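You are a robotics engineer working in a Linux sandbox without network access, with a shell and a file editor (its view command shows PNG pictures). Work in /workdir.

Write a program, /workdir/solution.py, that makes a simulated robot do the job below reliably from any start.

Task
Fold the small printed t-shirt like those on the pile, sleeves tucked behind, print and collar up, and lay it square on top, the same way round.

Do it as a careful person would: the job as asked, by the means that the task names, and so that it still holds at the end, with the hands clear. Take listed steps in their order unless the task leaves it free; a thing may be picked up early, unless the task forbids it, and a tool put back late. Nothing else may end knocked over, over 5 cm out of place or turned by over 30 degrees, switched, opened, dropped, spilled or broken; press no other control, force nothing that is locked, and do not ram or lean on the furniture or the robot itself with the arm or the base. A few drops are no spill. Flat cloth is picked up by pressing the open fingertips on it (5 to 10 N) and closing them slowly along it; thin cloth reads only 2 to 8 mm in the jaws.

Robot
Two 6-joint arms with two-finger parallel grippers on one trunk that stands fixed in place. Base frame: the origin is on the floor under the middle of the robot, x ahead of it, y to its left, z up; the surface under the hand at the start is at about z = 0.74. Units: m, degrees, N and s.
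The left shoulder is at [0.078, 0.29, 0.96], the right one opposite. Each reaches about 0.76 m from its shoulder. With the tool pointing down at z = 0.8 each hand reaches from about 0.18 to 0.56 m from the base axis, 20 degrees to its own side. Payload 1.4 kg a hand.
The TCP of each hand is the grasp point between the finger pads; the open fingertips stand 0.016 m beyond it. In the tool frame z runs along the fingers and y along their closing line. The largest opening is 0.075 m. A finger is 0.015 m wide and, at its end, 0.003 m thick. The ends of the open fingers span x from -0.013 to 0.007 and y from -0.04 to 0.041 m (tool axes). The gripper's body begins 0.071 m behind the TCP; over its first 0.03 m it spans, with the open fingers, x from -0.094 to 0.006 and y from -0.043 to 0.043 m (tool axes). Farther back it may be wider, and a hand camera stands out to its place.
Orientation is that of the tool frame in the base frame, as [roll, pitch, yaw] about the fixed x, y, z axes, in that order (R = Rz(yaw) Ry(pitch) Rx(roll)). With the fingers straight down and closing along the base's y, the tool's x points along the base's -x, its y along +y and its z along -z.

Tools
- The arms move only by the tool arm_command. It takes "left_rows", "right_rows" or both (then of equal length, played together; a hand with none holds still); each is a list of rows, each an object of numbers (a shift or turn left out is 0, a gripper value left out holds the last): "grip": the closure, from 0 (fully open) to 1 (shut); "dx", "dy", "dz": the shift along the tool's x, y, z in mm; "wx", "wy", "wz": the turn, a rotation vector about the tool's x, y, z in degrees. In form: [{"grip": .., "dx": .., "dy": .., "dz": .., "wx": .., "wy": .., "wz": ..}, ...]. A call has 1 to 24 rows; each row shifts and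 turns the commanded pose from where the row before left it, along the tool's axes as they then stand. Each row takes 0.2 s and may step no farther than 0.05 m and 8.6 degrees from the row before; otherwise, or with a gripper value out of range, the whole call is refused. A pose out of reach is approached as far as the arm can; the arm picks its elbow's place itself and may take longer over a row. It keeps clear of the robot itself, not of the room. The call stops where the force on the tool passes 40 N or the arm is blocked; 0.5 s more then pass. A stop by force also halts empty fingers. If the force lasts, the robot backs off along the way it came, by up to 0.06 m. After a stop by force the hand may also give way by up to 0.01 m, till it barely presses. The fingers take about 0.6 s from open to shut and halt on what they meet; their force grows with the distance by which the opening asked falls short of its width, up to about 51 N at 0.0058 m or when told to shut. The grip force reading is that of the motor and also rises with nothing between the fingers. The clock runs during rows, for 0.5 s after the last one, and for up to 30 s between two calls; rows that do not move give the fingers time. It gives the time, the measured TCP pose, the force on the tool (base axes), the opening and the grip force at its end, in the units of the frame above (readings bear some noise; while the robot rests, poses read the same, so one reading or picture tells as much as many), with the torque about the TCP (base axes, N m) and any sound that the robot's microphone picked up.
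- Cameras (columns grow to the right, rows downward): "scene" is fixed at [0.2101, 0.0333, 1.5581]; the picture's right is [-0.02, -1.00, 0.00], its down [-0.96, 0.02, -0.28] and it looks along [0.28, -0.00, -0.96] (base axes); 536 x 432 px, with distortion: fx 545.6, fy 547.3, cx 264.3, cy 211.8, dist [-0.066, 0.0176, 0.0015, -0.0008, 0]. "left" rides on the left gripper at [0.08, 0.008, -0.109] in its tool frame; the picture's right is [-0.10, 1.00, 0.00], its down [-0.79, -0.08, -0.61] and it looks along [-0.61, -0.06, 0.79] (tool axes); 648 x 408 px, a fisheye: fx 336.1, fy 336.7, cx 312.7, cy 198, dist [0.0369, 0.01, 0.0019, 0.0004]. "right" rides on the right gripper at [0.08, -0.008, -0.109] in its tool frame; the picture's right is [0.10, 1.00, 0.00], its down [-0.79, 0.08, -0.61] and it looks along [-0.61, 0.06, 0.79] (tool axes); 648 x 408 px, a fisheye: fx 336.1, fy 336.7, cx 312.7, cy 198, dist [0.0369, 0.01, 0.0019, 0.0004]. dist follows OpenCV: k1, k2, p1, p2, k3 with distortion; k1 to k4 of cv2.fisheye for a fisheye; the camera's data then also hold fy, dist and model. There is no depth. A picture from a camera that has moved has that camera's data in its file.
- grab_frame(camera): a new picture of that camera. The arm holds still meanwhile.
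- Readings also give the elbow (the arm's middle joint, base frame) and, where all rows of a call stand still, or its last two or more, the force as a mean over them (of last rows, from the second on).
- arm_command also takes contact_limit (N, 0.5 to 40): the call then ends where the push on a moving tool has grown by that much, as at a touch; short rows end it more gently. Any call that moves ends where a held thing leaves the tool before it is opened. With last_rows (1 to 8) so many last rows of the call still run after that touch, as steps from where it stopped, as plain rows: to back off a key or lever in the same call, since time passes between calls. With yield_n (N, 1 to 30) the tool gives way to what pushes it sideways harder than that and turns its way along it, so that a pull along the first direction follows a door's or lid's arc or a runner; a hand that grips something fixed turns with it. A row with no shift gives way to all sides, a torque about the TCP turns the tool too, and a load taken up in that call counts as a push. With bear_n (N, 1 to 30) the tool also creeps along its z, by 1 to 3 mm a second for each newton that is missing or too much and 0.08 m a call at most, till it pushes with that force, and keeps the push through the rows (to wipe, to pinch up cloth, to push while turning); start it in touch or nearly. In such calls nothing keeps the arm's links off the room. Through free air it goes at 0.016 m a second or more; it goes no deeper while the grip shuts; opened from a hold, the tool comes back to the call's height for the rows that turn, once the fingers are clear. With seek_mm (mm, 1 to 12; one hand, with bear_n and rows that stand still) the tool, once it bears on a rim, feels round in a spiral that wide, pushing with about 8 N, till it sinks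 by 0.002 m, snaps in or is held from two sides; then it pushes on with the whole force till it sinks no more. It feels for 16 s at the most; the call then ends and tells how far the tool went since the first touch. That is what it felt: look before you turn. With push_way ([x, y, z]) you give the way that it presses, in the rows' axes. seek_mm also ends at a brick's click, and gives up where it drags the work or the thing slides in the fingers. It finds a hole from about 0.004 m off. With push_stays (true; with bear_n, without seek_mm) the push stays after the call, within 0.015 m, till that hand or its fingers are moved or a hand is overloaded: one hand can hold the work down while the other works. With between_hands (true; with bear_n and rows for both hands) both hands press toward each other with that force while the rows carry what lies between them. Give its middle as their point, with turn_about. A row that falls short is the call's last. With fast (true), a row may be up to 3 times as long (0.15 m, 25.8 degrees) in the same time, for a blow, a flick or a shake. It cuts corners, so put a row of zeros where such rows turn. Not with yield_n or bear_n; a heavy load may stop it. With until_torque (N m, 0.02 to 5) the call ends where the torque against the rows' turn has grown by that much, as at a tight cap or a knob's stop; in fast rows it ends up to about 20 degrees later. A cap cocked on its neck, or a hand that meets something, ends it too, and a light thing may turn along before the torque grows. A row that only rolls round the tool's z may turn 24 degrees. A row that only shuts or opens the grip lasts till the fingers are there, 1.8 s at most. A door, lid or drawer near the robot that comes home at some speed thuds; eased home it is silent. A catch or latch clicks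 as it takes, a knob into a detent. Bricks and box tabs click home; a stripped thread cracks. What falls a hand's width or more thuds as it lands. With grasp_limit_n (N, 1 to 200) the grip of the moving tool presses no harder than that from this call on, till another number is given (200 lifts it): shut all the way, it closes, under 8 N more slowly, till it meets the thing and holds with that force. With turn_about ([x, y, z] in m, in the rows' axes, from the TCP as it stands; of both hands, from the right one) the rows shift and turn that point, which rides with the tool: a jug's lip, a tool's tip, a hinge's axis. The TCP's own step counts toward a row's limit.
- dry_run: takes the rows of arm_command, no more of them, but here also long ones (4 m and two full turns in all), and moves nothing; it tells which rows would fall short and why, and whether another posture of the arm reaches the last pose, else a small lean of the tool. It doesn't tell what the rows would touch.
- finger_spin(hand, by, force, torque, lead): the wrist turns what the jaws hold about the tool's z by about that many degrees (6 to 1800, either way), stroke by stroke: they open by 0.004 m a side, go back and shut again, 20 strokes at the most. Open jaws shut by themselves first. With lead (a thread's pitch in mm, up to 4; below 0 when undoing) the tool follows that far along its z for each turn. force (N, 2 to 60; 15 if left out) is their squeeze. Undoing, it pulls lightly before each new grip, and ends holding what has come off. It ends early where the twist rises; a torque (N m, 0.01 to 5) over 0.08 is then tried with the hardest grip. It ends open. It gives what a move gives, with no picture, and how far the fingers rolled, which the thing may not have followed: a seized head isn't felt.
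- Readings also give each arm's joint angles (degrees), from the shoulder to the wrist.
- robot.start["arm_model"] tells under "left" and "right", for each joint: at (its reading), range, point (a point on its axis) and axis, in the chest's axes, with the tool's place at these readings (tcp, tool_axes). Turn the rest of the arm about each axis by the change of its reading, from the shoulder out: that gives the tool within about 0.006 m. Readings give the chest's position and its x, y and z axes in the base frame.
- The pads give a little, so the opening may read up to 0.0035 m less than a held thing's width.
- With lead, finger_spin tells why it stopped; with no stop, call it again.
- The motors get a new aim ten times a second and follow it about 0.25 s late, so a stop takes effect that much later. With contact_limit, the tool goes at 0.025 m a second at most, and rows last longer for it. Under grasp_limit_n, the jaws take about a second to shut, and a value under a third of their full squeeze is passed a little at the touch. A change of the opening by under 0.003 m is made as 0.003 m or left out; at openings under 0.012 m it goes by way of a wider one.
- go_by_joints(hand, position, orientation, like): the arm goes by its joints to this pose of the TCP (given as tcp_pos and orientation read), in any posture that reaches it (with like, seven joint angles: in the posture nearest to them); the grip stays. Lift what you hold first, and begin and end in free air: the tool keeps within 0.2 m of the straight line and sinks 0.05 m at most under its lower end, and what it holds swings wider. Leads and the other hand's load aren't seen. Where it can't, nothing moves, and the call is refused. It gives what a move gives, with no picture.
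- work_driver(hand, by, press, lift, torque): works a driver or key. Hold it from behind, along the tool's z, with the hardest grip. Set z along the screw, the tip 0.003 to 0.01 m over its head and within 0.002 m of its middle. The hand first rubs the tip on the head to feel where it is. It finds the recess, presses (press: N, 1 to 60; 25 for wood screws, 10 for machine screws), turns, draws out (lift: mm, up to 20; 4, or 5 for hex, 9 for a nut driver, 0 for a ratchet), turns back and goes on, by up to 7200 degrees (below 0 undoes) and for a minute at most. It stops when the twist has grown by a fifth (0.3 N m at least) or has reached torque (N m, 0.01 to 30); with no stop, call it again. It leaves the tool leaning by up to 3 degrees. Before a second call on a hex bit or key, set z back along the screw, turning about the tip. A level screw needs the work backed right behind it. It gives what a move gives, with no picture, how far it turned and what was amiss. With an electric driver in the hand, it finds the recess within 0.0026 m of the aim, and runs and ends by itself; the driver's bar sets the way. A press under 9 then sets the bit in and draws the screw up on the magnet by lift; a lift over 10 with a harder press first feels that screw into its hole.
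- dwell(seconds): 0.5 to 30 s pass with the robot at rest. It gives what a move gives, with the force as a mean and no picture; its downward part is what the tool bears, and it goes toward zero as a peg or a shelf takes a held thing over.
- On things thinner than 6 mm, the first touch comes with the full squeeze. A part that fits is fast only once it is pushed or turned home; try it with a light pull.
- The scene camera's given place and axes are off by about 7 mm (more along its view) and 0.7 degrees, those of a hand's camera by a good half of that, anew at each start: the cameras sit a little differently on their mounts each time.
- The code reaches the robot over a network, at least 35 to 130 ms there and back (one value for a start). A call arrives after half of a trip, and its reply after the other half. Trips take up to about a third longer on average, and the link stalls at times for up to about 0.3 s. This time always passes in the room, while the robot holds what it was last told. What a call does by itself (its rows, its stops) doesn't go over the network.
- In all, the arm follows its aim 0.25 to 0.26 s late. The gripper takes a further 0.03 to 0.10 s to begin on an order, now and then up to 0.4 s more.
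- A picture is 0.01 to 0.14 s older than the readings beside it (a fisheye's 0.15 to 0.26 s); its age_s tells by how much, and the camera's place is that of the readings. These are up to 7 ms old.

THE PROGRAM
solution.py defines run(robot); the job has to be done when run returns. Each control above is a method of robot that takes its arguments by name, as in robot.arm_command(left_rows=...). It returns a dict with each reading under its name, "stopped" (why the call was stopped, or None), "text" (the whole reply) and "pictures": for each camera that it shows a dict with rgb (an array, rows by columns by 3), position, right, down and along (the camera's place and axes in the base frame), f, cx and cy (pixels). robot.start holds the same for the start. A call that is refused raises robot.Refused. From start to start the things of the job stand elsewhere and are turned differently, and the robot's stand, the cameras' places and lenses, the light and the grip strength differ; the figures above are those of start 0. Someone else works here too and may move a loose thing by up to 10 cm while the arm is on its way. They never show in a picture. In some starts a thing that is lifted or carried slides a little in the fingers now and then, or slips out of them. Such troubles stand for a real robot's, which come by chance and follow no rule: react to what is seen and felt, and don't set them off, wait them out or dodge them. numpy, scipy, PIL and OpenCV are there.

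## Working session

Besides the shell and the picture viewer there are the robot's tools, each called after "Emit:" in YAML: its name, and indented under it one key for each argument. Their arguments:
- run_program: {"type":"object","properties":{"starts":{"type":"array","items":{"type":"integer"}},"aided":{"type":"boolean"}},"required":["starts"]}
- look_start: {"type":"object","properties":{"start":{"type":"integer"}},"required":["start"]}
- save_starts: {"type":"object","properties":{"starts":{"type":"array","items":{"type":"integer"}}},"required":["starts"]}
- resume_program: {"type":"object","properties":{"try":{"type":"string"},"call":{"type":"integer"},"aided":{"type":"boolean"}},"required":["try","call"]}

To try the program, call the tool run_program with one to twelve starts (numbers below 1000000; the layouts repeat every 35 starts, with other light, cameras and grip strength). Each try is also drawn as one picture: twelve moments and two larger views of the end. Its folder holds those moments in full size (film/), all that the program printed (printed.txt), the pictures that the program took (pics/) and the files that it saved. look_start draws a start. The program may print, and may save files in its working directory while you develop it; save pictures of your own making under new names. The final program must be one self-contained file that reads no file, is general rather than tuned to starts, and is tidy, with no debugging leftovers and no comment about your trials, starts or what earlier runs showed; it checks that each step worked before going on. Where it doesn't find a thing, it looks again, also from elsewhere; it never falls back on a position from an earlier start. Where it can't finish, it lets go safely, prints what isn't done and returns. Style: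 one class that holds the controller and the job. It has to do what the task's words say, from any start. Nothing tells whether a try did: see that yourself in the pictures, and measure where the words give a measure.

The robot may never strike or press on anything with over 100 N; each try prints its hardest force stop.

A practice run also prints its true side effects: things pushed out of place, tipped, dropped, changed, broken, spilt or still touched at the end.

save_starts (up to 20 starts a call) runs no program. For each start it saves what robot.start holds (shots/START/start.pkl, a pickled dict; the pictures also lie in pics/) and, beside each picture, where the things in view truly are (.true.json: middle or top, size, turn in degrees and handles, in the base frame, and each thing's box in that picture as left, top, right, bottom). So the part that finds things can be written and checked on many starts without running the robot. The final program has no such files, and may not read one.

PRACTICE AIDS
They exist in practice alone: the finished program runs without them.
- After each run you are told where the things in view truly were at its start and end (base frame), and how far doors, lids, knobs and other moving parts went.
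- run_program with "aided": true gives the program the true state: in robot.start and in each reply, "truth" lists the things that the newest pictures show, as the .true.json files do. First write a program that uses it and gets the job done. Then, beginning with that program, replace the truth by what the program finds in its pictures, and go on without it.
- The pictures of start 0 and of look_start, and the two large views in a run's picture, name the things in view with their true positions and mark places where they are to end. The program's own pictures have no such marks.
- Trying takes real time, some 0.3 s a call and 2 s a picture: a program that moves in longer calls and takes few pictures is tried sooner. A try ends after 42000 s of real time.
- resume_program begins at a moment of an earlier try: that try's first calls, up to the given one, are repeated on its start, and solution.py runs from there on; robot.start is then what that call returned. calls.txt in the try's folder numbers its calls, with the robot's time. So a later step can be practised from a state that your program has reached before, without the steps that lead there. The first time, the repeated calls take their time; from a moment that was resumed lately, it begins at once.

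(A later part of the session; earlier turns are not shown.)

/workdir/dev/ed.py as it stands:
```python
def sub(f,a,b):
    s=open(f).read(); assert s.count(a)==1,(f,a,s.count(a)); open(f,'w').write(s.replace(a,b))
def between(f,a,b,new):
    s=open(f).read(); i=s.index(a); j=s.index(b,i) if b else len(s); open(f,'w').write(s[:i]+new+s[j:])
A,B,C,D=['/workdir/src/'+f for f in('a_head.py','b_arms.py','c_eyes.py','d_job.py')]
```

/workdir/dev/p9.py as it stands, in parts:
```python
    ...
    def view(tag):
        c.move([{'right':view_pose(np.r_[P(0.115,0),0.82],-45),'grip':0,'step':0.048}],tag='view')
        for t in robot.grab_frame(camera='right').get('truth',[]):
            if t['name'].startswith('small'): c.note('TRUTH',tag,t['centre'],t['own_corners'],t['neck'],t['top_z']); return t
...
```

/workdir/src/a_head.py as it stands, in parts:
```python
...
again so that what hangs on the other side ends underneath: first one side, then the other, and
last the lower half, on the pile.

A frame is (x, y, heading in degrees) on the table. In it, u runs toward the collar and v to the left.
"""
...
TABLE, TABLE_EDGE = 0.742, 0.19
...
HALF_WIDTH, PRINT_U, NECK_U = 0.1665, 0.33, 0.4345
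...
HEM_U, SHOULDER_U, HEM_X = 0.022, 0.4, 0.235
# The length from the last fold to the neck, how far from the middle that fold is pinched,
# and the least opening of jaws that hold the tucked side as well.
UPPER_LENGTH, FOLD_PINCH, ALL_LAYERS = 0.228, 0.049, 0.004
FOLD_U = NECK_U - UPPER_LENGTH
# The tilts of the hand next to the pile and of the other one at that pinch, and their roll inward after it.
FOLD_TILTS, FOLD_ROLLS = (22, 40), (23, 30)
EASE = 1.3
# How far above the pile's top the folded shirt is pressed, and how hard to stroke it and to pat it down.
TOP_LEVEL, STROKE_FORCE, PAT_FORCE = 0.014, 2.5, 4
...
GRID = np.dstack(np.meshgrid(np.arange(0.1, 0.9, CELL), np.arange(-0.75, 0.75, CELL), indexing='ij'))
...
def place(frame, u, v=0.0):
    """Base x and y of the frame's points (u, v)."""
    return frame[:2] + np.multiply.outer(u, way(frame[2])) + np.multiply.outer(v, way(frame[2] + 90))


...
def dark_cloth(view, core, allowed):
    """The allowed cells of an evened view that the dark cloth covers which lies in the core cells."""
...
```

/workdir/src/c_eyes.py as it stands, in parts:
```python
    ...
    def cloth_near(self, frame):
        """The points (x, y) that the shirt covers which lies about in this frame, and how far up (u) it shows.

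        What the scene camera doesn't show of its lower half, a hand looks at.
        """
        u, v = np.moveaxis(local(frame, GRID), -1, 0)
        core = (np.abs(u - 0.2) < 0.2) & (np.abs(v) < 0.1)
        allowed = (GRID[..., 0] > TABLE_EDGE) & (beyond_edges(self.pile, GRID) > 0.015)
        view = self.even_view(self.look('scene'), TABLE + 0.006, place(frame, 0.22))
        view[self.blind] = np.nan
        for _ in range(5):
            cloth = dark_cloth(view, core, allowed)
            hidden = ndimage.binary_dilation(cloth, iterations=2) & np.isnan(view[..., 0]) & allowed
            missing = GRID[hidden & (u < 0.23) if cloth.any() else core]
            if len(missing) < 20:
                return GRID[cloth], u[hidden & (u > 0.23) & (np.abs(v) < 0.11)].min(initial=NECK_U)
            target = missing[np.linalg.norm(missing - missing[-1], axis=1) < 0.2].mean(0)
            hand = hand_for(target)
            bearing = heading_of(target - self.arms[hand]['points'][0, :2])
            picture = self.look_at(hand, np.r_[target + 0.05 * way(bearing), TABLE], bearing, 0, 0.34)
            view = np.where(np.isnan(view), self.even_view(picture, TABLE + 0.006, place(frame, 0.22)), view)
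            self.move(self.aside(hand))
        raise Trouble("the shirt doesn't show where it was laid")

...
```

View /workdir/dev/sheet.png

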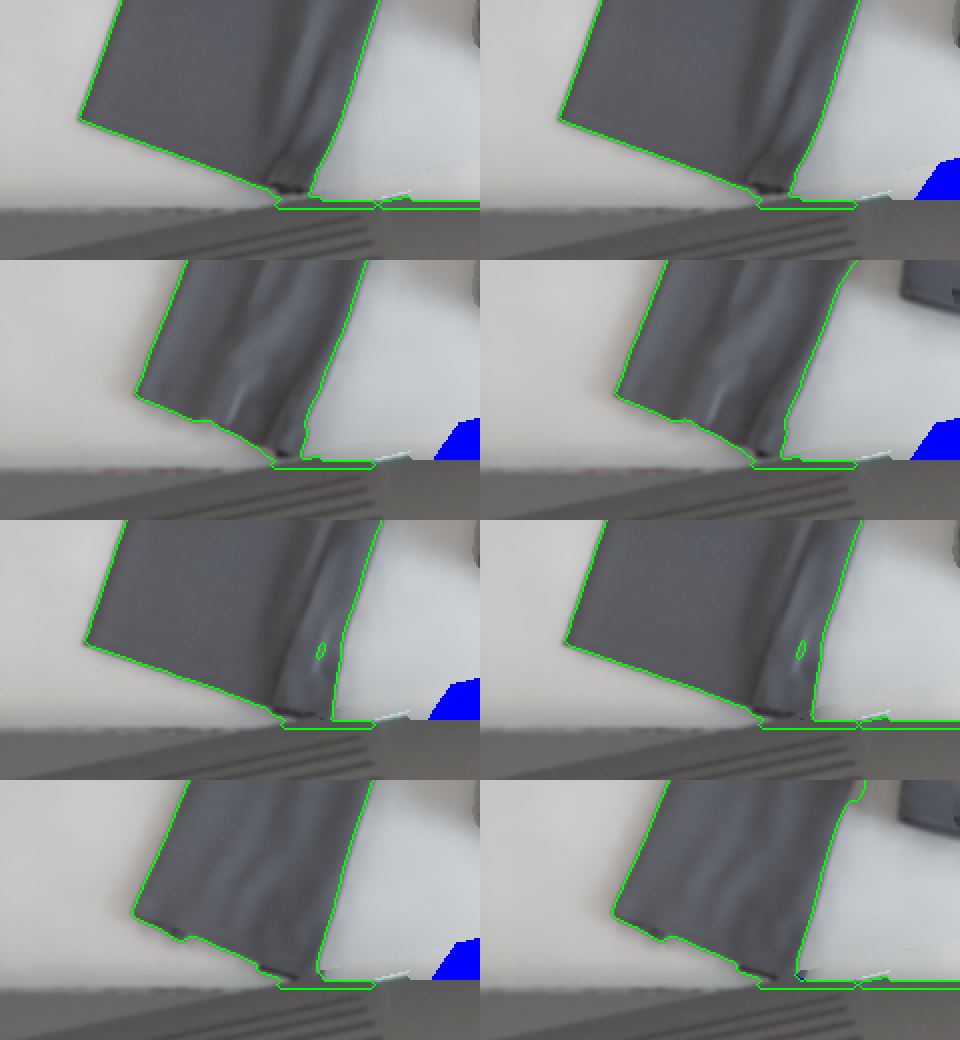

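```bash
cd /workdir; cp -r src src_029; python3 - <<'E'
import sys; sys.path.insert(0,'dev')
from ed import *
sub(C,"""        view[self.blind] = np.nan
        for _ in range(5):
            cloth = dark_cloth(view, core, allowed)
""","""        view[self.blind] = np.nan
        rim = np.searchsorted(GRID[:, 0, 0], TABLE_EDGE + 0.02)
        for _ in range(5):
            cloth = dark_cloth(view, core, allowed)
            # What is dark along the table's edge is cloth only where it goes on over the table.
            cloth[:rim] &= cloth[rim]
""")
E
python3 dev/t26.py 28:35 29:35; python3 dev/t26.py 29:all 28:all 2>&1 | tail -100
```

```text
28 35 0 2 [  0.183   0.052 -24.892] [  0.222   0.016 -19.291] neck [428.  -4.]
28 35 1 1 [  0.222   0.016 -19.245] [  0.222   0.016 -19.245] neck [428.  -4.]
28 35 2 1 [  0.231   0.035 -20.813] [  0.231   0.035 -20.813] neck [422.  10.]
28 35 3 1 [  0.23    0.034 -20.924] [  0.23    0.034 -20.924] neck [422.  11.]
29 35 0 1 [  0.22    0.009 -18.239] [  0.22    0.009 -18.239] neck [428.  -5.]
29 35 1 2 [  0.194   0.032 -21.807] [  0.22    0.009 -18.254] neck [428.  -5.]
29 35 2 1 [  0.229   0.029 -20.824] [  0.229   0.029 -20.824] neck [422.  12.]
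29 35 3 1 [  0.202   0.038 -19.923] [  0.228   0.027 -20.218] neck [422.  11.]
29 0 0 0 [  0.221   0.014 -18.488] [  0.221   0.014 -18.489] neck [424. -10.]
29 0 1 0 [  0.221   0.014 -18.468] [  0.221   0.014 -18.468] neck [424. -10.]
29 0 2 0 [  0.229   0.032 -20.056] [  0.229   0.032 -20.056] neck [420.   2.]
29 0 3 0 [  0.227   0.029 -19.25 ] [  0.227   0.03  -19.25 ] neck [421.  -2.]
29 4 0 0 [  0.225   0.005 -18.029] [  0.226   0.005 -17.981] neck [427. -11.]
29 4 1 0 [  0.226   0.005 -17.982] [  0.226   0.005 -17.982] neck [427. -11.]
29 4 2 0 [  0.235   0.028 -18.972] [  0.235   0.028 -18.972] neck [422.   0.]
29 4 3 0 [  0.235   0.028 -18.976] [  0.235   0.028 -18.976] neck [422.   0.]
29 16 0 0 [  0.218  -0.02  -17.755] [  0.218  -0.02  -17.754] neck [431.   2.]
29 16 1 0 [  0.218  -0.02  -17.753] [  0.218  -0.02  -17.753] neck [431.   2.]
29 16 2 0 [  0.227   0.    -19.342] [  0.227   0.    -19.342] neck [426.  17.]
29 16 3 0 [  0.227   0.    -19.395] [  0.227   0.    -19.395] neck [426.  17.]
29 19 0 0 [  0.226  -0.019 -18.148] [  0.225  -0.019 -18.151] neck [425.  -7.]
29 19 1 0 [  0.226  -0.019 -18.148] [  0.225  -0.019 -18.148] neck [425.  -7.]
29 19 2 0 [  0.232   0.002 -19.791] [  0.232   0.002 -19.791] neck [419.   6.]
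29 19 3 0 [  0.232   0.002 -20.225] [  0.232   0.002 -20.225] neck [419.   9.]
29 20 0 0 [ 0.222  0.047 17.616] [ 0.222  0.047 17.616] neck [426.   1.]
29 20 1 0 [ 0.223  0.048 17.518] [ 0.223  0.048 17.518] neck [424.   1.]
29 20 2 0 [ 0.23   0.021 18.393] [ 0.23   0.021 18.393] neck [421.  -5.]
29 20 3 0 [ 0.23   0.021 18.406] [ 0.23   0.021 18.406] neck [421.  -5.]
29 22 0 0 [  0.222   0.038 -14.878] [  0.221   0.038 -14.748] neck [422.  -6.]
29 22 1 0 [  0.222   0.038 -14.836] [  0.222   0.038 -14.836] neck [422.  -5.]
29 22 2 0 [  0.222   0.058 -17.925] [  0.221   0.058 -17.925] neck [419.  -0.]
29 22 3 0 [  0.222   0.059 -18.528] [  0.222   0.059 -18.528] neck [419.   3.]
29 25 0 0 [ 0.213  0.034 16.458] [ 0.213  0.034 16.458] neck [434.  -2.]
29 25 1 0 [ 0.213  0.034 16.453] [ 0.213  0.034 16.453] neck [434.  -2.]
29 25 2 0 [ 0.231  0.007 17.232] [ 0.231  0.007 17.234] neck [420.  -1.]
29 25 3 0 [ 0.231  0.006 17.233] [ 0.231  0.007 17.234] neck [420.  -1.]
29 35 0 1 [  0.22    0.009 -18.239] [  0.22    0.009 -18.239] neck [428.  -5.]
29 35 1 2 [  0.194   0.032 -21.807] [  0.22    0.009 -18.254] neck [428.  -5.]
29 35 2 1 [  0.229   0.029 -20.824] [  0.229   0.029 -20.824] neck [422.  12.]
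29 35 3 1 [  0.202   0.038 -19.923] [  0.228   0.027 -20.218] neck [422.  11.]
29 54 0 0 [  0.231  -0.017 -19.006] [  0.231  -0.017 -19.005] neck [423.  -7.]
29 54 1 0 [  0.231  -0.017 -19.013] [  0.231  -0.017 -19.013] neck [423.  -6.]
29 54 2 0 [  0.238   0.003 -20.955] [  0.238   0.003 -20.955] neck [421.   4.]
29 54 3 0 [  0.238   0.003 -21.191] [  0.238   0.003 -21.191] neck [421.   5.]
29 57 0 0 [  0.223   0.042 -14.488] [  0.223   0.042 -14.488] neck [421.  -6.]
29 57 1 0 [  0.223   0.042 -14.478] [  0.223   0.042 -14.478] neck [421.  -6.]
29 57 2 0 [  0.233   0.06  -16.168] [  0.233   0.06  -16.168] neck [417.  12.]
29 57 3 0 [  0.233   0.06  -16.451] [  0.233   0.06  -16.451] neck [417.  14.]
29 92 0 0 [  0.223   0.048 -16.777] [  0.223   0.048 -16.784] neck [419.  10.]
29 92 1 0 [  0.223   0.048 -16.77 ] [  0.223   0.048 -16.77 ] neck [419.  10.]
29 92 2 0 [  0.23    0.071 -19.354] [  0.23    0.071 -19.354] neck [418.  19.]
29 92 3 0 [  0.23    0.07  -19.404] [  0.229   0.07  -19.404] neck [418.  19.]
29 127 0 0 [  0.222   0.04  -15.91 ] [  0.222   0.04  -15.838] neck [422.  -1.]
29 127 1 0 [  0.222   0.04  -15.909] [  0.222   0.04  -15.909] neck [422.  -1.]
29 127 2 0 [  0.233   0.064 -18.613] [  0.233   0.063 -18.613] neck [417.  23.]
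29 127 3 0 [  0.233   0.064 -18.871] [  0.233   0.064 -18.871] neck [417.  24.]
28 1 0 0 [  0.219  -0.003 -16.572] [  0.219  -0.003 -16.572] neck [425.  -6.]
28 1 1 0 [  0.219  -0.003 -16.58 ] [  0.219  -0.003 -16.58 ] neck [425.  -6.]
28 1 2 0 [  0.224   0.014 -17.75 ] [  0.224   0.014 -17.749] neck [424.   5.]
28 1 3 0 [  0.223   0.014 -17.738] [  0.223   0.014 -17.739] neck [424.   5.]
28 6 0 0 [  0.223  -0.044 -17.332] [  0.223  -0.044 -17.34 ] neck [428. -12.]
28 6 1 0 [  0.223  -0.044 -17.331] [  0.223  -0.044 -17.331] neck [428. -12.]
28 6 2 0 [  0.231  -0.021 -18.474] [  0.231  -0.021 -18.474] neck [424.   5.]
28 6 3 0 [  0.231  -0.022 -18.424] [  0.231  -0.022 -18.424] neck [424.   5.]
28 8 0 0 [ 0.216  0.01  16.253] [ 0.216  0.01  16.198] neck [437.  10.]
28 8 1 0 [ 0.215  0.008 16.417] [ 0.215  0.008 16.417] neck [439.   9.]
28 8 2 0 [ 0.234 -0.027 19.405] [ 0.234 -0.027 19.405] neck [424.  -0.]
28 8 3 0 [ 0.234 -0.026 19.373] [ 0.234 -0.026 19.373] neck [424.  -0.]
28 13 0 0 [  0.227   0.002 -19.371] [  0.227   0.002 -19.37 ] neck [426.   8.]
28 13 1 0 [  0.227   0.002 -19.371] [  0.227   0.002 -19.371] neck [426.   8.]
28 13 2 0 [  0.234   0.019 -20.867] [  0.234   0.019 -20.867] neck [418.  21.]
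28 13 3 0 [  0.234   0.019 -20.843] [  0.234   0.019 -20.843] neck [417.  21.]
28 19 0 0 [  0.223  -0.018 -17.726] [  0.223  -0.018 -17.701] neck [427.  -4.]
28 19 1 0 [  0.223  -0.018 -17.697] [  0.223  -0.018 -17.697] neck [427.  -4.]
28 19 2 0 [  0.233   0.    -18.911] [  0.233   0.    -18.911] neck [421.  12.]
28 19 3 0 [  0.233   0.    -19.215] [  0.233   0.    -19.214] neck [420.  14.]
28 22 0 0 [  0.221   0.038 -14.432] [  0.221   0.038 -14.399] neck [425.  -8.]
28 22 1 0 [  0.222   0.039 -14.514] [  0.222   0.039 -14.514] neck [425.  -8.]
28 22 2 0 [  0.227   0.064 -17.401] [  0.227   0.064 -17.402] neck [416.  -4.]
28 22 3 0 [  0.227   0.065 -17.94 ] [  0.227   0.064 -17.94 ] neck [416.  -0.]
28 23 0 0 [ 0.222  0.038 14.943] [ 0.221  0.038 14.946] neck [430.  13.]
28 23 1 0 [ 0.222  0.039 14.899] [ 0.222  0.039 14.899] neck [429.  13.]
28 23 2 0 [ 0.233 -0.004 18.348] [ 0.233 -0.004 18.348] neck [426.   9.]
28 23 3 0 [ 0.232 -0.004 18.343] [ 0.232 -0.004 18.343] neck [427.   9.]
28 24 0 0 [  0.22    0.007 -18.123] [  0.22    0.007 -18.127] neck [424.  -3.]
28 24 1 0 [  0.22    0.007 -18.127] [  0.22    0.007 -18.127] neck [424.  -3.]
28 24 2 0 [  0.226   0.019 -17.932] [  0.226   0.019 -17.932] neck [421.   6.]
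28 24 3 0 [  0.226   0.019 -17.959] [  0.226   0.019 -17.959] neck [421.   6.]
28 26 0 0 [  0.218  -0.008 -17.36 ] [  0.218  -0.008 -17.372] neck [428.  -1.]
28 26 1 0 [  0.218  -0.008 -17.354] [  0.218  -0.008 -17.354] neck [428.  -2.]
28 26 2 0 [  0.23    0.016 -19.429] [  0.23    0.016 -19.429] neck [426.  18.]
28 26 3 0 [  0.229   0.016 -19.425] [  0.229   0.016 -19.425] neck [426.  18.]
28 35 0 2 [  0.183   0.052 -24.892] [  0.222   0.016 -19.291] neck [428.  -4.]
28 35 1 1 [  0.222   0.016 -19.245] [  0.222   0.016 -19.245] neck [428.  -4.]
28 35 2 1 [  0.231   0.035 -20.813] [  0.231   0.035 -20.813] neck [422.  10.]
28 35 3 1 [  0.23    0.034 -20.924] [  0.23    0.034 -20.924] neck [422.  11.]
28 43 0 0 [ 0.213  0.001 17.403] [ 0.213  0.001 17.377] neck [441.   7.]
28 43 1 0 [ 0.213  0.001 17.387] [ 0.213  0.001 17.388] neck [441.   7.]
28 43 2 0 [ 0.232 -0.023 17.936] [ 0.232 -0.023 17.936] neck [426.   2.]
28 43 3 0 [ 0.232 -0.023 17.929] [ 0.232 -0.023 17.929] neck [427.   1.]
28 57 0 0 [  0.222   0.046 -15.092] [  0.222   0.046 -15.101] neck [423.  -7.]
28 57 1 0 [  0.222   0.046 -15.067] [  0.222   0.046 -15.067] neck [423.  -7.]
28 57 2 0 [  0.232   0.065 -16.551] [  0.232   0.065 -16.551] neck [419.   9.]
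28 57 3 0 [  0.233   0.065 -16.8  ] [  0.233   0.065 -16.8  ] neck [418.  11.]
```

```bash
cd /workdir; grep -h -A1 'slide_pile' runs/029_start22/log.txt | cut -c1-230; echo; for d in runs/02[6-9]_*; do grep -h '^slide_pile' $d/log.txt | awk -v d=$d '{print d, $0}' | cut -c1-160; done | head -90
```

```text
slide_pile t=151.1 r=1983 n22 | 0.292 0.419 1.003 e(-8 -1 3) Fz0 o74.9 | 0.465 -0.452 0.753 e(2 -2 2) Fz1 o74.6
slide_pile t=156.6 r=2015 n24 | 0.292 0.420 1.003 e(-8 0 3) Fz0 o74.9 | 0.459 -0.359 0.933 e(-7 6 -5) Fz-0 o74.6
look_at    t=158.5 r=2019 n6 | 0.292 0.420 1.004 e(-8 0 4) Fz-2 o74.9 | 0.440 -0.256 0.936 e(-13 1 -1) Fz-0 o74.6
--
slide_pile t=265.6 r=4492 n13 | 0.295 0.422 0.999 e(-5 2 -1) Fz-1 o74.9 | 0.439 -0.160 0.944 e(-36 -52 193) Fz-0 o74.9
slide_pile t=268.7 r=4498 n12 | 0.295 0.422 0.999 e(-5 2 -1) Fz-0 o74.9 | 0.473 -0.100 0.760 e(-1 7 9) Fz0 o74.9
slide_pile t=270.7 r=4502 n15 | 0.295 0.421 0.999 e(0 0 0) Fz0 o74.9 | 0.477 -0.132 0.756 e(0 0 0) Fz0 o74.9
      ! stopped in row 6 (right hand): the force on the tool passed its limit at 40 N (the readings are from after the stop); the commanded pose is now the measured one
--
slide_pile t=293.9 r=4612 n13 | 0.306 0.422 0.996 e(6 2 -4) Fz1 o74.6 | 0.436 -0.161 0.941 e(-39 -54 190) Fz-2 o74.9
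slide_pile t=297.0 r=4619 n12 | 0.306 0.422 0.996 e(6 2 -4) Fz1 o74.6 | 0.468 -0.105 0.748 e(-7 3 -3) Fz1 o74.9
slide_pile t=300.8 r=4660 n15 | 0.305 0.422 0.995 e(5 2 -5) Fz1 o74.6 | 0.472 -0.199 0.747 e(3 27 -192) Fz3 o74.9
slide_pile t=304.4 r=4724 n15 | 0.305 0.422 0.995 e(5 2 -5) Fz0 o74.6 | 0.459 -0.230 0.926 e(-10 -3 -12) Fz0 o74.9
look_at    t=307.9 r=4731 n14 | 0.305 0.422 0.995 e(5 2 -5) Fz0 o74.6 | 0.442 -0.287 0.941 e(6 54 -15) Fz2 o74.9

runs/028_start19 slide_pile t=146.3 r=2655 n24 | 0.292 0.421 1.001 e(-8 1 1) Fz-1 o75.0 | 0.335 -0.526 0.751 e(3 -2 0) Fz1 o75.0
runs/028_start19 slide_pile t=150.2 r=2683 n15 | 0.292 0.421 1.001 e(-8 1 1) Fz-1 o75.0 | 0.365 -0.419 0.748 e(-3 -26 -186) Fz-2 o75.0
runs/028_start19 slide_pile t=153.9 r=2703 n15 | 0.292 0.421 1.001 e(-8 1 1) Fz-1 o75.0 | 0.367 -0.394 0.935 e(-1 0 0) Fz-1 o75.0
runs/028_start19 slide_pile t=271.2 r=4375 n24 | 0.293 0.421 1.002 e(-7 1 2) Fz0 o74.8 | 0.439 -0.144 0.751 e(4 2 0) Fz1 o75.0
runs/028_start19 slide_pile t=275.6 r=4435 n18 | 0.293 0.421 1.002 e(-7 1 2) Fz-0 o74.8 | 0.407 -0.268 0.749 e(15 41 -184) Fz0 o75.0
runs/028_start19 slide_pile t=279.9 r=4502 n18 | 0.293 0.421 1.002 e(-7 1 2) Fz-0 o74.8 | 0.393 -0.313 0.932 e(0 -4 -1) Fz0 o75.0
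runs/028_start22 slide_pile t=151.2 r=2845 n22 | 0.293 0.419 1.004 e(-7 -1 4) Fz0 o74.9 | 0.462 -0.452 0.754 e(3 -3 3) Fz2 o74.6
runs/028_start22 slide_pile t=156.4 r=2877 n23 | 0.292 0.419 1.004 e(-8 -1 4) Fz-0 o74.9 | 0.455 -0.364 0.934 e(-8 4 -3) Fz-1 o74.6
runs/028_start22 slide_pile t=290.2 r=4623 n13 | 0.296 0.423 1.000 e(-4 3 0) Fz-0 o74.9 | 0.424 -0.177 0.949 e(-47 -69 198) Fz-0 o74.6
runs/028_start22 slide_pile t=293.4 r=4629 n13 | 0.296 0.423 1.000 e(-4 3 0) Fz-1 o74.9 | 0.462 -0.106 0.760 e(-10 2 9) Fz0 o74.6
runs/028_start22 slide_pile t=297.1 r=4688 n15 | 0.296 0.423 1.000 e(-4 3 0) Fz-1 o74.9 | 0.470 -0.205 0.745 e(4 21 -191) Fz1 o74.6
runs/028_start22 slide_pile t=300.7 r=4761 n15 | 0.296 0.423 1.000 e(-4 3 0) Fz0 o74.9 | 0.461 -0.228 0.933 e(-6 -2 -3) Fz1 o74.6
runs/028_start23 slide_pile t=127.2 r=2325 n23 | 0.294 0.416 1.003 e(-6 -4 3) Fz-1 o74.6 | 0.308 -0.514 0.751 e(2 0 0) Fz1 o74.7
runs/028_start23 slide_pile t=131.4 r=2346 n18 | 0.294 0.416 1.003 e(-6 -4 3) Fz-1 o74.6 | 0.312 -0.472 0.933 e(2 2 1) Fz-0 o74.7
runs/028_start23 slide_pile t=241.7 r=4183 n13 | 0.295 0.421 1.001 e(-5 1 1) Fz-0 o75.0 | 0.324 -0.253 0.945 e(-18 -36 194) Fz0 o75.0
runs/028_start23 slide_pile t=244.6 r=4189 n12 | 0.295 0.421 1.002 e(-5 1 2) Fz0 o75.0 | 0.342 -0.219 0.750 e(0 -2 -1) Fz1 o75.0
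runs/028_start23 slide_pile t=249.8 r=4295 n23 | 0.295 0.421 1.002 e(-5 1 2) Fz-0 o75.0 | 0.333 -0.296 0.934 e(0 -3 1) Fz-1 o75.0
runs/028_start35 slide_pile t=154.5 r=2555 n23 | 0.291 0.421 1.002 e(-9 1 2) Fz-0 o74.7 | 0.416 -0.436 0.751 e(3 0 0) Fz0 o74.7
runs/028_start35 slide_pile t=159.1 r=2579 n20 | 0.291 0.421 1.003 e(-9 1 3) Fz0 o74.7 | 0.419 -0.377 0.931 e(-2 5 -1) Fz-0 o74.7
runs/028_start35 slide_pile t=273.6 r=4295 n13 | 0.293 0.423 1.000 e(-7 3 0) Fz-0 o74.7 | 0.423 -0.171 0.945 e(-33 -48 194) Fz-0 o74.7
runs/028_start35 slide_pile t=276.6 r=4301 n12 | 0.293 0.422 1.000 e(-7 2 0) Fz-1 o74.7 | 0.458 -0.116 0.752 e(2 7 1) Fz1 o74.7
runs/028_start35 slide_pile t=279.9 r=4343 n13 | 0.293 0.422 1.000 e(-7 2 0) Fz-0 o74.7 | 0.445 -0.209 0.744 e(2 6 -189) Fz-1 o74.7
runs/028_start35 slide_pile t=282.9 r=4390 n12 | 0.293 0.422 1.000 e(-7 2 0) Fz-0 o74.7 | 0.436 -0.220 0.934 e(-7 -5 0) Fz-1 o74.7
runs/028_start43 slide_pile t=125.7 r=2304 n21 | 0.295 0.417 1.001 e(-5 -3 1) Fz-1 o74.9 | 0.448 -0.605 0.760 e(6 -1 9) Fz5 o74.9
runs/028_start43 slide_pile t=129.9 r=2339 n18 | 0.295 0.417 1.001 e(-5 -3 1) Fz-1 o74.9 | 0.437 -0.474 0.747 e(5 -45 -188) Fz-1 o74.9
runs/028_start43 slide_pile t=133.9 r=2367 n17 | 0.295 0.417 1.001 e(-5 -3 1) Fz0 o74.9 | 0.429 -0.429 0.933 e(-3 0 -2) Fz-1 o74.9
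runs/028_start43 slide_pile t=244.4 r=4170 n13 | 0.293 0.422 1.003 e(-7 2 3) Fz1 o74.9 | 0.384 -0.229 0.947 e(-36 -52 196) Fz-1 o74.9
runs/028_start43 slide_pile t=247.6 r=4177 n13 | 0.293 0.422 1.003 e(-7 2 3) Fz-1 o74.9 | 0.423 -0.173 0.752 e(3 4 1) Fz1 o74.9
runs/028_start43 slide_pile t=252.5 r=4293 n21 | 0.293 0.422 1.003 e(-7 2 3) Fz0 o74.9 | 0.430 -0.320 0.748 e(1 61 -186) Fz-0 o74.9
runs/028_start43 slide_pile t=257.0 r=4393 n20 | 0.294 0.422 1.003 e(-6 2 3) Fz0 o74.9 | 0.427 -0.382 0.932 e(-1 0 -2) Fz0 o74.9
runs/028_start57 slide_pile t=148.1 r=2739 n22 | 0.294 0.420 1.003 e(-6 0 3) Fz-2 o75.0 | 0.465 -0.455 0.752 e(4 -4 1) Fz1 o75.0
runs/028_start57 slide_pile t=153.6 r=2775 n24 | 0.294 0.421 1.004 e(-6 1 4) Fz-1 o75.0 | 0.457 -0.362 0.930 e(-8 4 -6) Fz-0 o75.0
runs/028_start57 slide_pile t=268.8 r=4571 n13 | 0.295 0.420 1.002 e(-5 0 2) Fz-0 o74.9 | 0.427 -0.179 0.949 e(-45 -72 198) Fz-2 o74.9
runs/028_start57 slide_pile t=272.2 r=4576 n13 | 0.295 0.420 1.002 e(-5 0 2) Fz0 o74.9 | 0.464 -0.107 0.756 e(-9 0 5) Fz1 o74.9
runs/028_start57 slide_pile t=275.9 r=4614 n15 | 0.295 0.420 1.002 e(-5 0 2) Fz0 o74.9 | 0.471 -0.211 0.743 e(3 18 -192) Fz1 o74.9
runs/028_start57 slide_pile t=279.7 r=4658 n15 | 0.295 0.420 1.002 e(-5 0 2) Fz-0 o74.9 | 0.463 -0.234 0.933 e(-4 -6 -2) Fz2 o74.9
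runs/028_start6 slide_pile t=135.0 r=2525 n20 | 0.293 0.422 1.000 e(-7 2 0) Fz-1 o75.1 | 0.351 -0.559 0.751 e(3 -1 0) Fz1 o74.8
runs/028_start6 slide_pile t=139.1 r=2548 n17 | 0.293 0.422 1.000 e(-7 2 0) Fz-1 o75.1 | 0.345 -0.523 0.933 e(3 0 -1) Fz-0 o74.8
runs/028_start6 slide_pile t=273.2 r=4368 n14 | 0.294 0.422 1.003 e(-6 2 3) Fz-0 o75.1 | 0.296 -0.304 0.946 e(7 -38 195) Fz2 o75.1
runs/028_start6 slide_pile t=276.7 r=4375 n14 | 0.294 0.422 1.003 e(-6 2 3) Fz-0 o75.1 | 0.287 -0.269 0.749 e(-1 -3 -2) Fz0 o75.1
runs/028_start6 slide_pile t=281.8 r=4450 n22 | 0.294 0.423 1.003 e(-6 3 3) Fz-1 o75.1 | 0.304 -0.342 0.933 e(1 -3 0) Fz-0 o75.1
runs/028_start8 slide_pile t=139.6 r=2678 n21 | 0.292 0.418 1.000 e(-8 -2 0) Fz-1 o75.0 | 0.444 -0.606 0.762 e(4 -5 11) Fz4 o75.0
runs/028_start8 slide_pile t=143.8 r=2711 n17 | 0.293 0.418 1.000 e(-7 -2 0) Fz0 o75.0 | 0.433 -0.478 0.745 e(4 -41 -190) Fz-0 o75.0
runs/028_start8 slide_pile t=147.9 r=2739 n17 | 0.293 0.418 1.000 e(-7 -2 0) Fz-1 o75.0 | 0.427 -0.437 0.931 e(-2 -1 -3) Fz-0 o75.0
runs/028_start8 slide_pile t=264.9 r=4464 n14 | 0.293 0.421 1.000 e(-7 1 0) Fz-1 o75.0 | 0.373 -0.232 0.950 e(-34 -50 199) Fz-2 o75.0
runs/028_start8 slide_pile t=268.1 r=4469 n13 | 0.293 0.421 1.000 e(-7 1 0) Fz-0 o75.0 | 0.407 -0.182 0.751 e(0 0 0) Fz2 o75.0
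runs/028_start8 slide_pile t=273.0 r=4540 n20 | 0.293 0.421 1.000 e(-7 1 0) Fz-1 o75.0 | 0.423 -0.320 0.748 e(-2 58 -186) Fz-1 o75.0
runs/028_start8 slide_pile t=277.6 r=4626 n20 | 0.293 0.421 1.000 e(-7 1 0) Fz-0 o75.0 | 0.423 -0.383 0.935 e(-2 -4 0) Fz-1 o75.0
runs/029_start0 slide_pile t=134.2 r=1622 n22 | 0.296 0.423 1.004 e(-4 3 4) Fz0 o74.6 | 0.419 -0.440 0.753 e(4 -1 2) Fz1 o75.0
runs/029_start0 slide_pile t=138.8 r=1642 n20 | 0.296 0.423 1.004 e(-4 3 4) Fz-1 o74.6 | 0.423 -0.376 0.929 e(-1 3 -1) Fz-1 o75.0
runs/029_start0 slide_pile t=252.7 r=4426 n24 | 0.294 0.421 1.002 e(-6 1 2) Fz-0 o74.9 | 0.458 -0.117 0.751 e(4 4 0) Fz1 o74.6
runs/029_start0 slide_pile t=258.4 r=4514 n24 | 0.295 0.421 1.003 e(-5 1 3) Fz0 o74.9 | 0.434 -0.223 0.927 e(-9 -6 -3) Fz-1 o74.6
runs/029_start127 slide_pile t=149.1 r=2144 n22 | 0.292 0.419 1.002 e(-8 -1 2) Fz-0 o75.0 | 0.462 -0.453 0.754 e(3 -3 3) Fz1 o74.7
runs/029_start127 slide_pile t=154.6 r=2175 n24 | 0.292 0.420 1.003 e(-8 0 3) Fz-0 o75.0 | 0.457 -0.356 0.933 e(-8 4 -4) Fz-0 o74.7
runs/029_start127 slide_pile t=283.7 r=4539 n13 | 0.295 0.424 1.002 e(-5 4 2) Fz-0 o75.0 | 0.441 -0.155 0.946 e(-38 -55 195) Fz-1 o74.7
runs/029_start127 slide_pile t=286.7 r=4546 n12 | 0.294 0.424 1.002 e(-6 4 2) Fz0 o75.0 | 0.483 -0.092 0.758 e(4 8 7) Fz-1 o74.7
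runs/029_start127 slide_pile t=290.6 r=4608 n16 | 0.294 0.424 1.002 e(-6 4 2) Fz0 o75.0 | 0.472 -0.218 0.743 e(1 9 -194) Fz-1 o74.7
runs/029_start127 slide_pile t=294.2 r=4684 n15 | 0.294 0.424 1.002 e(-6 4 2) Fz0 o75.0 | 0.465 -0.233 0.931 e(-6 -6 -6) Fz1 o74.7
runs/029_start16 slide_pile t=140.7 r=1680 n23 | 0.292 0.420 1.004 e(-8 0 4) Fz0 o75.0 | 0.323 -0.474 0.752 e(2 0 1) Fz1 o74.7
runs/029_start16 slide_pile t=144.3 r=1697 n15 | 0.292 0.420 1.004 e(-8 0 4) Fz-1 o75.0 | 0.324 -0.456 0.935 e(0 3 0) Fz-0 o74.7
runs/029_start16 slide_pile t=254.8 r=4353 n13 | 0.294 0.422 1.001 e(-6 2 1) Fz0 o75.0 | 0.361 -0.232 0.943 e(-4 -31 192) Fz-1 o75.0
runs/029_start16 slide_pile t=257.7 r=4359 n12 | 0.294 0.422 1.001 e(-6 2 1) Fz0 o75.0 | 0.366 -0.203 0.752 e(1 -1 1) Fz0 o75.0
runs/029_start16 slide_pile t=262.3 r=4452 n20 | 0.294 0.422 1.001 e(-6 2 1) Fz-0 o75.0 | 0.356 -0.256 0.935 e(-2 -2 0) Fz-1 o75.0
runs/029_start19 slide_pile t=147.5 r=2018 n24 | 0.293 0.420 1.000 e(-7 0 0) Fz-0 o74.8 | 0.336 -0.527 0.751 e(5 -3 0) Fz1 o75.0
runs/029_start19 slide_pile t=151.2 r=2044 n15 | 0.293 0.421 1.001 e(-7 1 1) Fz-1 o74.8 | 0.366 -0.420 0.749 e(-3 -27 -186) Fz-0 o75.0
runs/029_start19 slide_pile t=154.9 r=2063 n15 | 0.293 0.421 1.001 e(-7 1 1) Fz-0 o74.8 | 0.367 -0.393 0.934 e(-1 1 -1) Fz-0 o75.0
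runs/029_start19 slide_pile t=272.6 r=4646 n24 | 0.293 0.420 1.002 e(-7 0 2) Fz0 o75.0 | 0.443 -0.147 0.751 e(4 3 0) Fz1 o75.0
runs/029_start19 slide_pile t=277.1 r=4723 n18 | 0.293 0.420 1.002 e(-7 0 2) Fz-0 o75.0 | 0.407 -0.272 0.747 e(13 37 -185) Fz-0 o75.0
runs/029_start19 slide_pile t=281.4 r=4793 n18 | 0.294 0.420 1.001 e(-6 0 1) Fz0 o75.0 | 0.393 -0.311 0.931 e(-1 -2 -2) Fz0 o75.0
runs/029_start20 slide_pile t=143.0 r=1637 n22 | 0.291 0.416 0.996 e(-9 -4 -4) Fz1 o74.9 | 0.436 -0.548 0.755 e(6 -2 4) Fz1 o74.9
runs/029_start20 slide_pile t=146.7 r=1666 n15 | 0.291 0.415 0.996 e(-9 -5 -4) Fz1 o74.9 | 0.435 -0.434 0.747 e(3 -29 -188) Fz-1 o74.9
runs/029_start20 slide_pile t=150.3 r=1686 n15 | 0.291 0.415 0.996 e(-9 -5 -4) Fz-1 o74.9 | 0.432 -0.404 0.934 e(0 1 -1) Fz-1 o74.9
runs/029_start20 slide_pile t=278.7 r=4386 n13 | 0.294 0.423 1.000 e(-6 3 0) Fz0 o74.9 | 0.397 -0.210 0.950 e(-39 -59 199) Fz-0 o74.9
runs/029_start20 slide_pile t=281.9 r=4392 n13 | 0.294 0.423 1.000 e(-6 3 0) Fz-0 o74.9 | 0.440 -0.149 0.754 e(4 2 3) Fz1 o74.9
runs/029_start20 slide_pile t=286.2 r=4478 n18 | 0.294 0.423 1.000 e(-6 3 0) Fz0 o74.9 | 0.435 -0.279 0.749 e(5 43 -183) Fz1 o74.9
runs/029_start20 slide_pile t=290.3 r=4566 n18 | 0.294 0.423 1.000 e(-6 3 0) Fz0 o74.9 | 0.431 -0.324 0.934 e(2 -2 1) Fz-1 o74.9
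runs/029_start22 slide_pile t=151.1 r=1983 n22 | 0.292 0.419 1.003 e(-8 -1 3) Fz0 o74.9 | 0.465 -0.452 0.753 e(2 -2 2) Fz1 o74.6
runs/029_start22 slide_pile t=156.6 r=2015 n24 | 0.292 0.420 1.003 e(-8 0 3) Fz0 o74.9 | 0.459 -0.359 0.933 e(-7 6 -5) Fz-0 o74.6
runs/029_start22 slide_pile t=265.6 r=4492 n13 | 0.295 0.422 0.999 e(-5 2 -1) Fz-1 o74.9 | 0.439 -0.160 0.944 e(-36 -52 193) Fz-0 o74.9
runs/029_start22 slide_pile t=268.7 r=4498 n12 | 0.295 0.422 0.999 e(-5 2 -1) Fz-0 o74.9 | 0.473 -0.100 0.760 e(-1 7 9) Fz0 o74.9
runs/029_start22 slide_pile t=270.7 r=4502 n15 | 0.295 0.421 0.999 e(0 0 0) Fz0 o74.9 | 0.477 -0.132 0.756 e(0 0 0) Fz0 o74.9
runs/029_start22 slide_pile t=293.9 r=4612 n13 | 0.306 0.422 0.996 e(6 2 -4) Fz1 o74.6 | 0.436 -0.161 0.941 e(-39 -54 190) Fz-2 o74.9
runs/029_start22 slide_pile t=297.0 r=4619 n12 | 0.306 0.422 0.996 e(6 2 -4) Fz1 o74.6 | 0.468 -0.105 0.748 e(-7 3 -3) Fz1 o74.9
runs/029_start22 slide_pile t=300.8 r=4660 n15 | 0.305 0.422 0.995 e(5 2 -5) Fz1 o74.6 | 0.472 -0.199 0.747 e(3 27 -192) Fz3 o74.9
runs/029_start22 slide_pile t=304.4 r=4724 n15 | 0.305 0.422 0.995 e(5 2 -5) Fz0 o74.6 | 0.459 -0.230 0.926 e(-10 -3 -12) Fz0 o74.9
runs/029_start25 slide_pile t=147.7 r=1822 n22 | 0.292 0.416 1.000 e(-8 -4 0) Fz1 o74.5 | 0.353 -0.515 0.751 e(2 -2 0) Fz0 o75.1
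runs/029_start25 slide_pile t=152.2 r=1846 n19 | 0.292 0.415 1.000 e(-8 -5 0) Fz0 o74.5 | 0.352 -0.466 0.935 e(0 3 0) Fz-0 o75.1
runs/029_start25 slide_pile t=278.8 r=4529 n13 | 0.294 0.422 1.002 e(-6 2 2) Fz0 o75.1 | 0.351 -0.247 0.943 e(-7 -39 192) Fz1 o75.1
runs/029_start25 slide_pile t=282.0 r=4535 n13 | 0.294 0.422 1.002 e(-6 2 2) Fz-1 o75.1 | 0.361 -0.205 0.749 e(3 2 -2) Fz0 o75.1
runs/029_start25 slide_pile t=287.3 r=4606 n23 | 0.294 0.422 1.002 e(-6 2 2) Fz0 o75.1 | 0.356 -0.291 0.934 e(-1 0 0) Fz-1 o75.1
```

```bash
cd /workdir; grep -n -B3 -A12 'passed its limit' runs/029_start22/log.txt | cut -c1-200; grep -n -i -B2 -A3 'stop' runs/029_start22/calls.txt | cut -c1-400 | head -30; python3 - <<'E'
import json
for l in open('runs/029_start22/rec.jsonl'):
    r=json.loads(l)
    if r['tag']=='slide_pile' or 265<r['t']<280: print(r['tag'],r['t'],r['right'])
E
ls runs/029_start22/film
```

```text
140-slide_pile t=265.6 r=4492 n13 | 0.295 0.422 0.999 e(-5 2 -1) Fz-1 o74.9 | 0.439 -0.160 0.944 e(-36 -52 193) Fz-0 o74.9
141-slide_pile t=268.7 r=4498 n12 | 0.295 0.422 0.999 e(-5 2 -1) Fz-0 o74.9 | 0.473 -0.100 0.760 e(-1 7 9) Fz0 o74.9
142-slide_pile t=270.7 r=4502 n15 | 0.295 0.421 0.999 e(0 0 0) Fz0 o74.9 | 0.477 -0.132 0.756 e(0 0 0) Fz0 o74.9
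143:      ! stopped in row 6 (right hand): the force on the tool passed its limit at 40 N (the readings are from after the stop); the commanded pose is now the measured one
144:SAY put_back  Trouble)(stopped) <run_path>.Trouble: stopped in row 6 (right hand): the force on the tool passed its limit at 40 N (the readings are from after the stop); the commanded pose is now 
145-release    t=272.7 r=4506 n1 | 0.295 0.421 0.999 e(0 0 0) Fz0 o21.8 | 0.474 -0.133 0.756 e(-2 -1 0) Fz1 o22.1
146-release    t=277.4 r=4578 n20 | 0.307 0.423 0.997 e(7 3 -3) Fz1 o74.6 | 0.293 -0.415 1.002 e(-7 5 2) Fz1 o74.9
147-look_at    t=280.5 r=4583 n12 | 0.307 0.423 0.997 e(7 3 -3) Fz1 o74.6 | 0.435 -0.246 0.953 e(-12 3 -5) Fz0 o74.9
148-look_at    t=283.5 r=4589 n11 | 0.306 0.422 0.996 e(6 2 -4) Fz1 o74.6 | 0.408 -0.247 0.940 e(-11 -2 -9) Fz-0 o74.9
149-look_at    t=287.4 r=4597 n15 | 0.306 0.422 0.996 e(6 2 -4) Fz1 o74.6 | 0.425 -0.250 0.952 e(-8 -4 -1) Fz0 o74.9
150-views_of   t=290.6 r=4605 n12 | 0.306 0.422 0.996 e(6 2 -4) Fz0 o74.6 | 0.292 -0.414 1.001 e(-8 6 1) Fz1 o74.9
151->> inspect [0.0058, -0.0088, -10.5475, 0.0, -0.0129]
152-slide_pile t=293.9 r=4612 n13 | 0.306 0.422 0.996 e(6 2 -4) Fz1 o74.6 | 0.436 -0.161 0.941 e(-39 -54 190) Fz-2 o74.9
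153-slide_pile t=297.0 r=4619 n12 | 0.306 0.422 0.996 e(6 2 -4) Fz1 o74.6 | 0.468 -0.105 0.748 e(-7 3 -3) Fz1 o74.9
154-slide_pile t=300.8 r=4660 n15 | 0.305 0.422 0.995 e(5 2 -5) Fz1 o74.6 | 0.472 -0.199 0.747 e(3 27 -192) Fz3 o74.9
155-slide_pile t=304.4 r=4724 n15 | 0.305 0.422 0.995 e(5 2 -5) Fz0 o74.6 | 0.459 -0.230 0.926 e(-10 -3 -12) Fz0 o74.9
156-look_at    t=307.9 r=4731 n14 | 0.305 0.422 0.995 e(5 2 -5) Fz0 o74.6 | 0.442 -0.287 0.941 e(6 54 -15) Fz2 o74.9
slide_pile 151.1 {'q': [-24.1, 57.1, 0.0, 71.5, 58.1, 87.1, 69.4], 'F': [-0.1, 0.3, 1.1], 'g': [0.46259274733419864, -0.44986156297491364, 0.751]}
slide_pile 156.6 {'q': [-13.1, 35.1, 0.0, 68.3, 80.2, 87.4, 79.1], 'F': [0.6, 0.3, -0.1], 'g': [0.46612865876967874, -0.36493513993519977, 0.9375381007952235]}
slide_pile 265.6 {'q': [27.3, 38.4, 0.0, 61.7, 81.7, 98.1, -48.0], 'F': [-2.4, -1.1, -0.4], 'g': [0.4748567318074098, -0.10710128693683188, 0.751]}
slide_pile 268.7 {'q': [31.8, 74.9, 0.0, 36.5, 79.5, 97.6, -54.9], 'F': [0.4, 0.3, 0.0], 'g': [0.4748567318074098, -0.10710128693683188, 0.751]}
slide_pile 270.7 {'q': [28.6, 71.3, 0.0, 44.7, 75.8, 97.7, -58.9], 'F': [-2.6, -1.6, 0.5], 'g': [0.4765736166962089, -0.1315772607758166, 0.7564710978064949]}
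release 272.7 {'q': [28.6, 71.3, 0.0, 44.8, 76.3, 97.7, -58.8], 'F': [-2.3, -1.3, 0.6], 'g': [0.4765736166962089, -0.1315772607758166, 0.7564710978064949]}
release 277.4 {'q': [-20.6, 5.1, 0.0, 92.2, 82.4, 89.6, -9.1], 'F': [0.8, -1.4, 0.6], 'g': [0.3, -0.42, 1.0]}
slide_pile 293.9 {'q': [27.3, 39.5, 0.0, 60.6, 83.3, 98.1, -47.6], 'F': [-2.3, -1.7, -2.0], 'g': [0.4748567318074098, -0.10710128693683188, 0.751]}
slide_pile 297.0 {'q': [31.6, 78.6, 0.0, 32.2, 82.6, 97.4, -54.7], 'F': [1.9, 1.2, 1.0], 'g': [0.4748567318074098, -0.10710128693683188, 0.751]}
slide_pile 300.8 {'q': [19.8, 59.4, 0.0, 69.4, 60.2, 93.1, -67.9], 'F': [3.4, 5.6, 2.9], 'g': [0.4695103613133692, -0.22693397977493118, 0.938072473743637]}
slide_pile 304.4 {'q': [19.8, 39.9, 0.0, 64.6, 81.8, 100.8, -69.2], 'F': [3.3, 0.2, 0.0], 'g': [0.4695103613133692, -0.22693397977493118, 0.938072473743637]}
00_0s.png
01_20s.png
02_43s.png
03_57s.png
04_77s.png
05_95s.png
06_111s.png
07_132s.png
08_169s.png
09_211s.png
10_262s.png
11_321s.png
```

```bash
cd /workdir; python3 - <<'E'
import sys; sys.path.insert(0,'dev')
from ed import *
sub(A,'''last the lower half, on the pile.

A frame''','''last the lower half, on the pile. There it is stroked straight and patted flat. A pile that both
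hands can't reach is slid nearer for this and then back to its place.

The soft arms' errors are first measured with the hands' cameras against the flat shirt's outline.

A frame''')
between(A,"# The length from the last fold","# How far above the pile's top","""# The length from the last fold to the neck, how far from the middle that fold is pinched,
# and the least opening of jaws that hold the tucked side as well.
UPPER_LENGTH, FOLD_PINCH, ALL_LAYERS = 0.228, 0.049, 0.004
FOLD_U = NECK_U - UPPER_LENGTH
# The tilts of the hand next to the pile and of the other one at that pinch, and their roll inward after it;
# how much roll a long reach may add, and how much is taken off for each degree beyond that.
FOLD_TILTS, FOLD_ROLLS, SPARE_ROLL, EASING = (22, 40), (23, 30), 6, 1.3
""")
E
sed -n 45,72p src/a_head*; awk 'length>120{print FILENAME": "FNR": "length}' src/*.py; cat dev/ed.py
```

```text
FOLDED_HALF = [(-0.113, 0), (-0.11, 0.075), (-0.1, 0.084), (0.08, 0.091), (0.087, 0.087), (0.099, 0.063),
               (0.109, 0.052), (0.1, 0.036), (0.096, 0.012), (0.096, 0)]
HALF_WIDTH, PRINT_U, NECK_U = 0.1665, 0.33, 0.4345
FOLDED_LENGTH, FOLDED_WIDTH, FOLDED_THICKNESS = 0.229, 0.189, 0.021

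# How far from the middle the side toward the pile and the other one are folded under at the chest (u),
# how much less for each metre toward the collar, and how high the first and the second side are lifted.
FOLD_LINES, CHEST_U, TAPER, LIFTS = (0.087, 0.075), 0.26, 0.025, (0.19, 0.155)
# Where on these lines the hem and the shoulder are pinched (u), and where the hem is best worked on (x).
HEM_U, SHOULDER_U, HEM_X = 0.022, 0.4, 0.235
# The length from the last fold to the neck, how far from the middle that fold is pinched,
# and the least opening of jaws that hold the tucked side as well.
UPPER_LENGTH, FOLD_PINCH, ALL_LAYERS = 0.228, 0.049, 0.004
FOLD_U = NECK_U - UPPER_LENGTH
# The tilts of the hand next to the pile and of the other one at that pinch, and their roll inward after it;
# how much roll a long reach may add, and how much is taken off for each degree beyond that.
FOLD_TILTS, FOLD_ROLLS, SPARE_ROLL, EASING = (22, 40), (23, 30), 6, 1.3
# How far above the pile's top the folded shirt is pressed, and how hard to stroke it and to pat it down.
TOP_LEVEL, STROKE_FORCE, PAT_FORCE = 0.014, 2.5, 4
# Where the collar's middle lies in the frame of the print on a folded shirt, and how far off centre it may be left.
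COLLAR, COLLAR_LEEWAY = (0.06, 0.007), 0.012
# How far from its base an arm can press on the table, and how far it can carry.
PINCH_REACH, CARRY_REACH = 0.645, 0.745

# The points (x, y) of a view from above, and the brightness that the table is given in it.
CELL = 0.002
GRID = np.dstack(np.meshgrid(np.arange(0.1, 0.9, CELL), np.arange(-0.75, 0.75, CELL), indexing='ij'))
GREY = 150
src/b_arms.py: 178: 121
src/b_arms.py: 186: 126
src/d_job.py: 79: 122
src/d_job.py: 111: 122
src/d_job.py: 188: 121
src/d_job.py: 234: 121
src/d_job.py: 262: 123
src/d_job.py: 270: 122
src/d_job.py: 279: 129
src/d_job.py: 294: 121
src/d_job.py: 317: 125
def sub(f,a,b):
    s=open(f).read(); assert s.count(a)==1,(f,a,s.count(a)); open(f,'w').write(s.replace(a,b))
def between(f,a,b,new):
    s=open(f).read(); i=s.index(a); j=s.index(b,i) if b else len(s); open(f,'w').write(s[:i]+new+s[j:])
A,B,C,D=['/workdir/src/'+f for f in('a_head.py','b_arms.py','c_eyes.py','d_job.py')]
```

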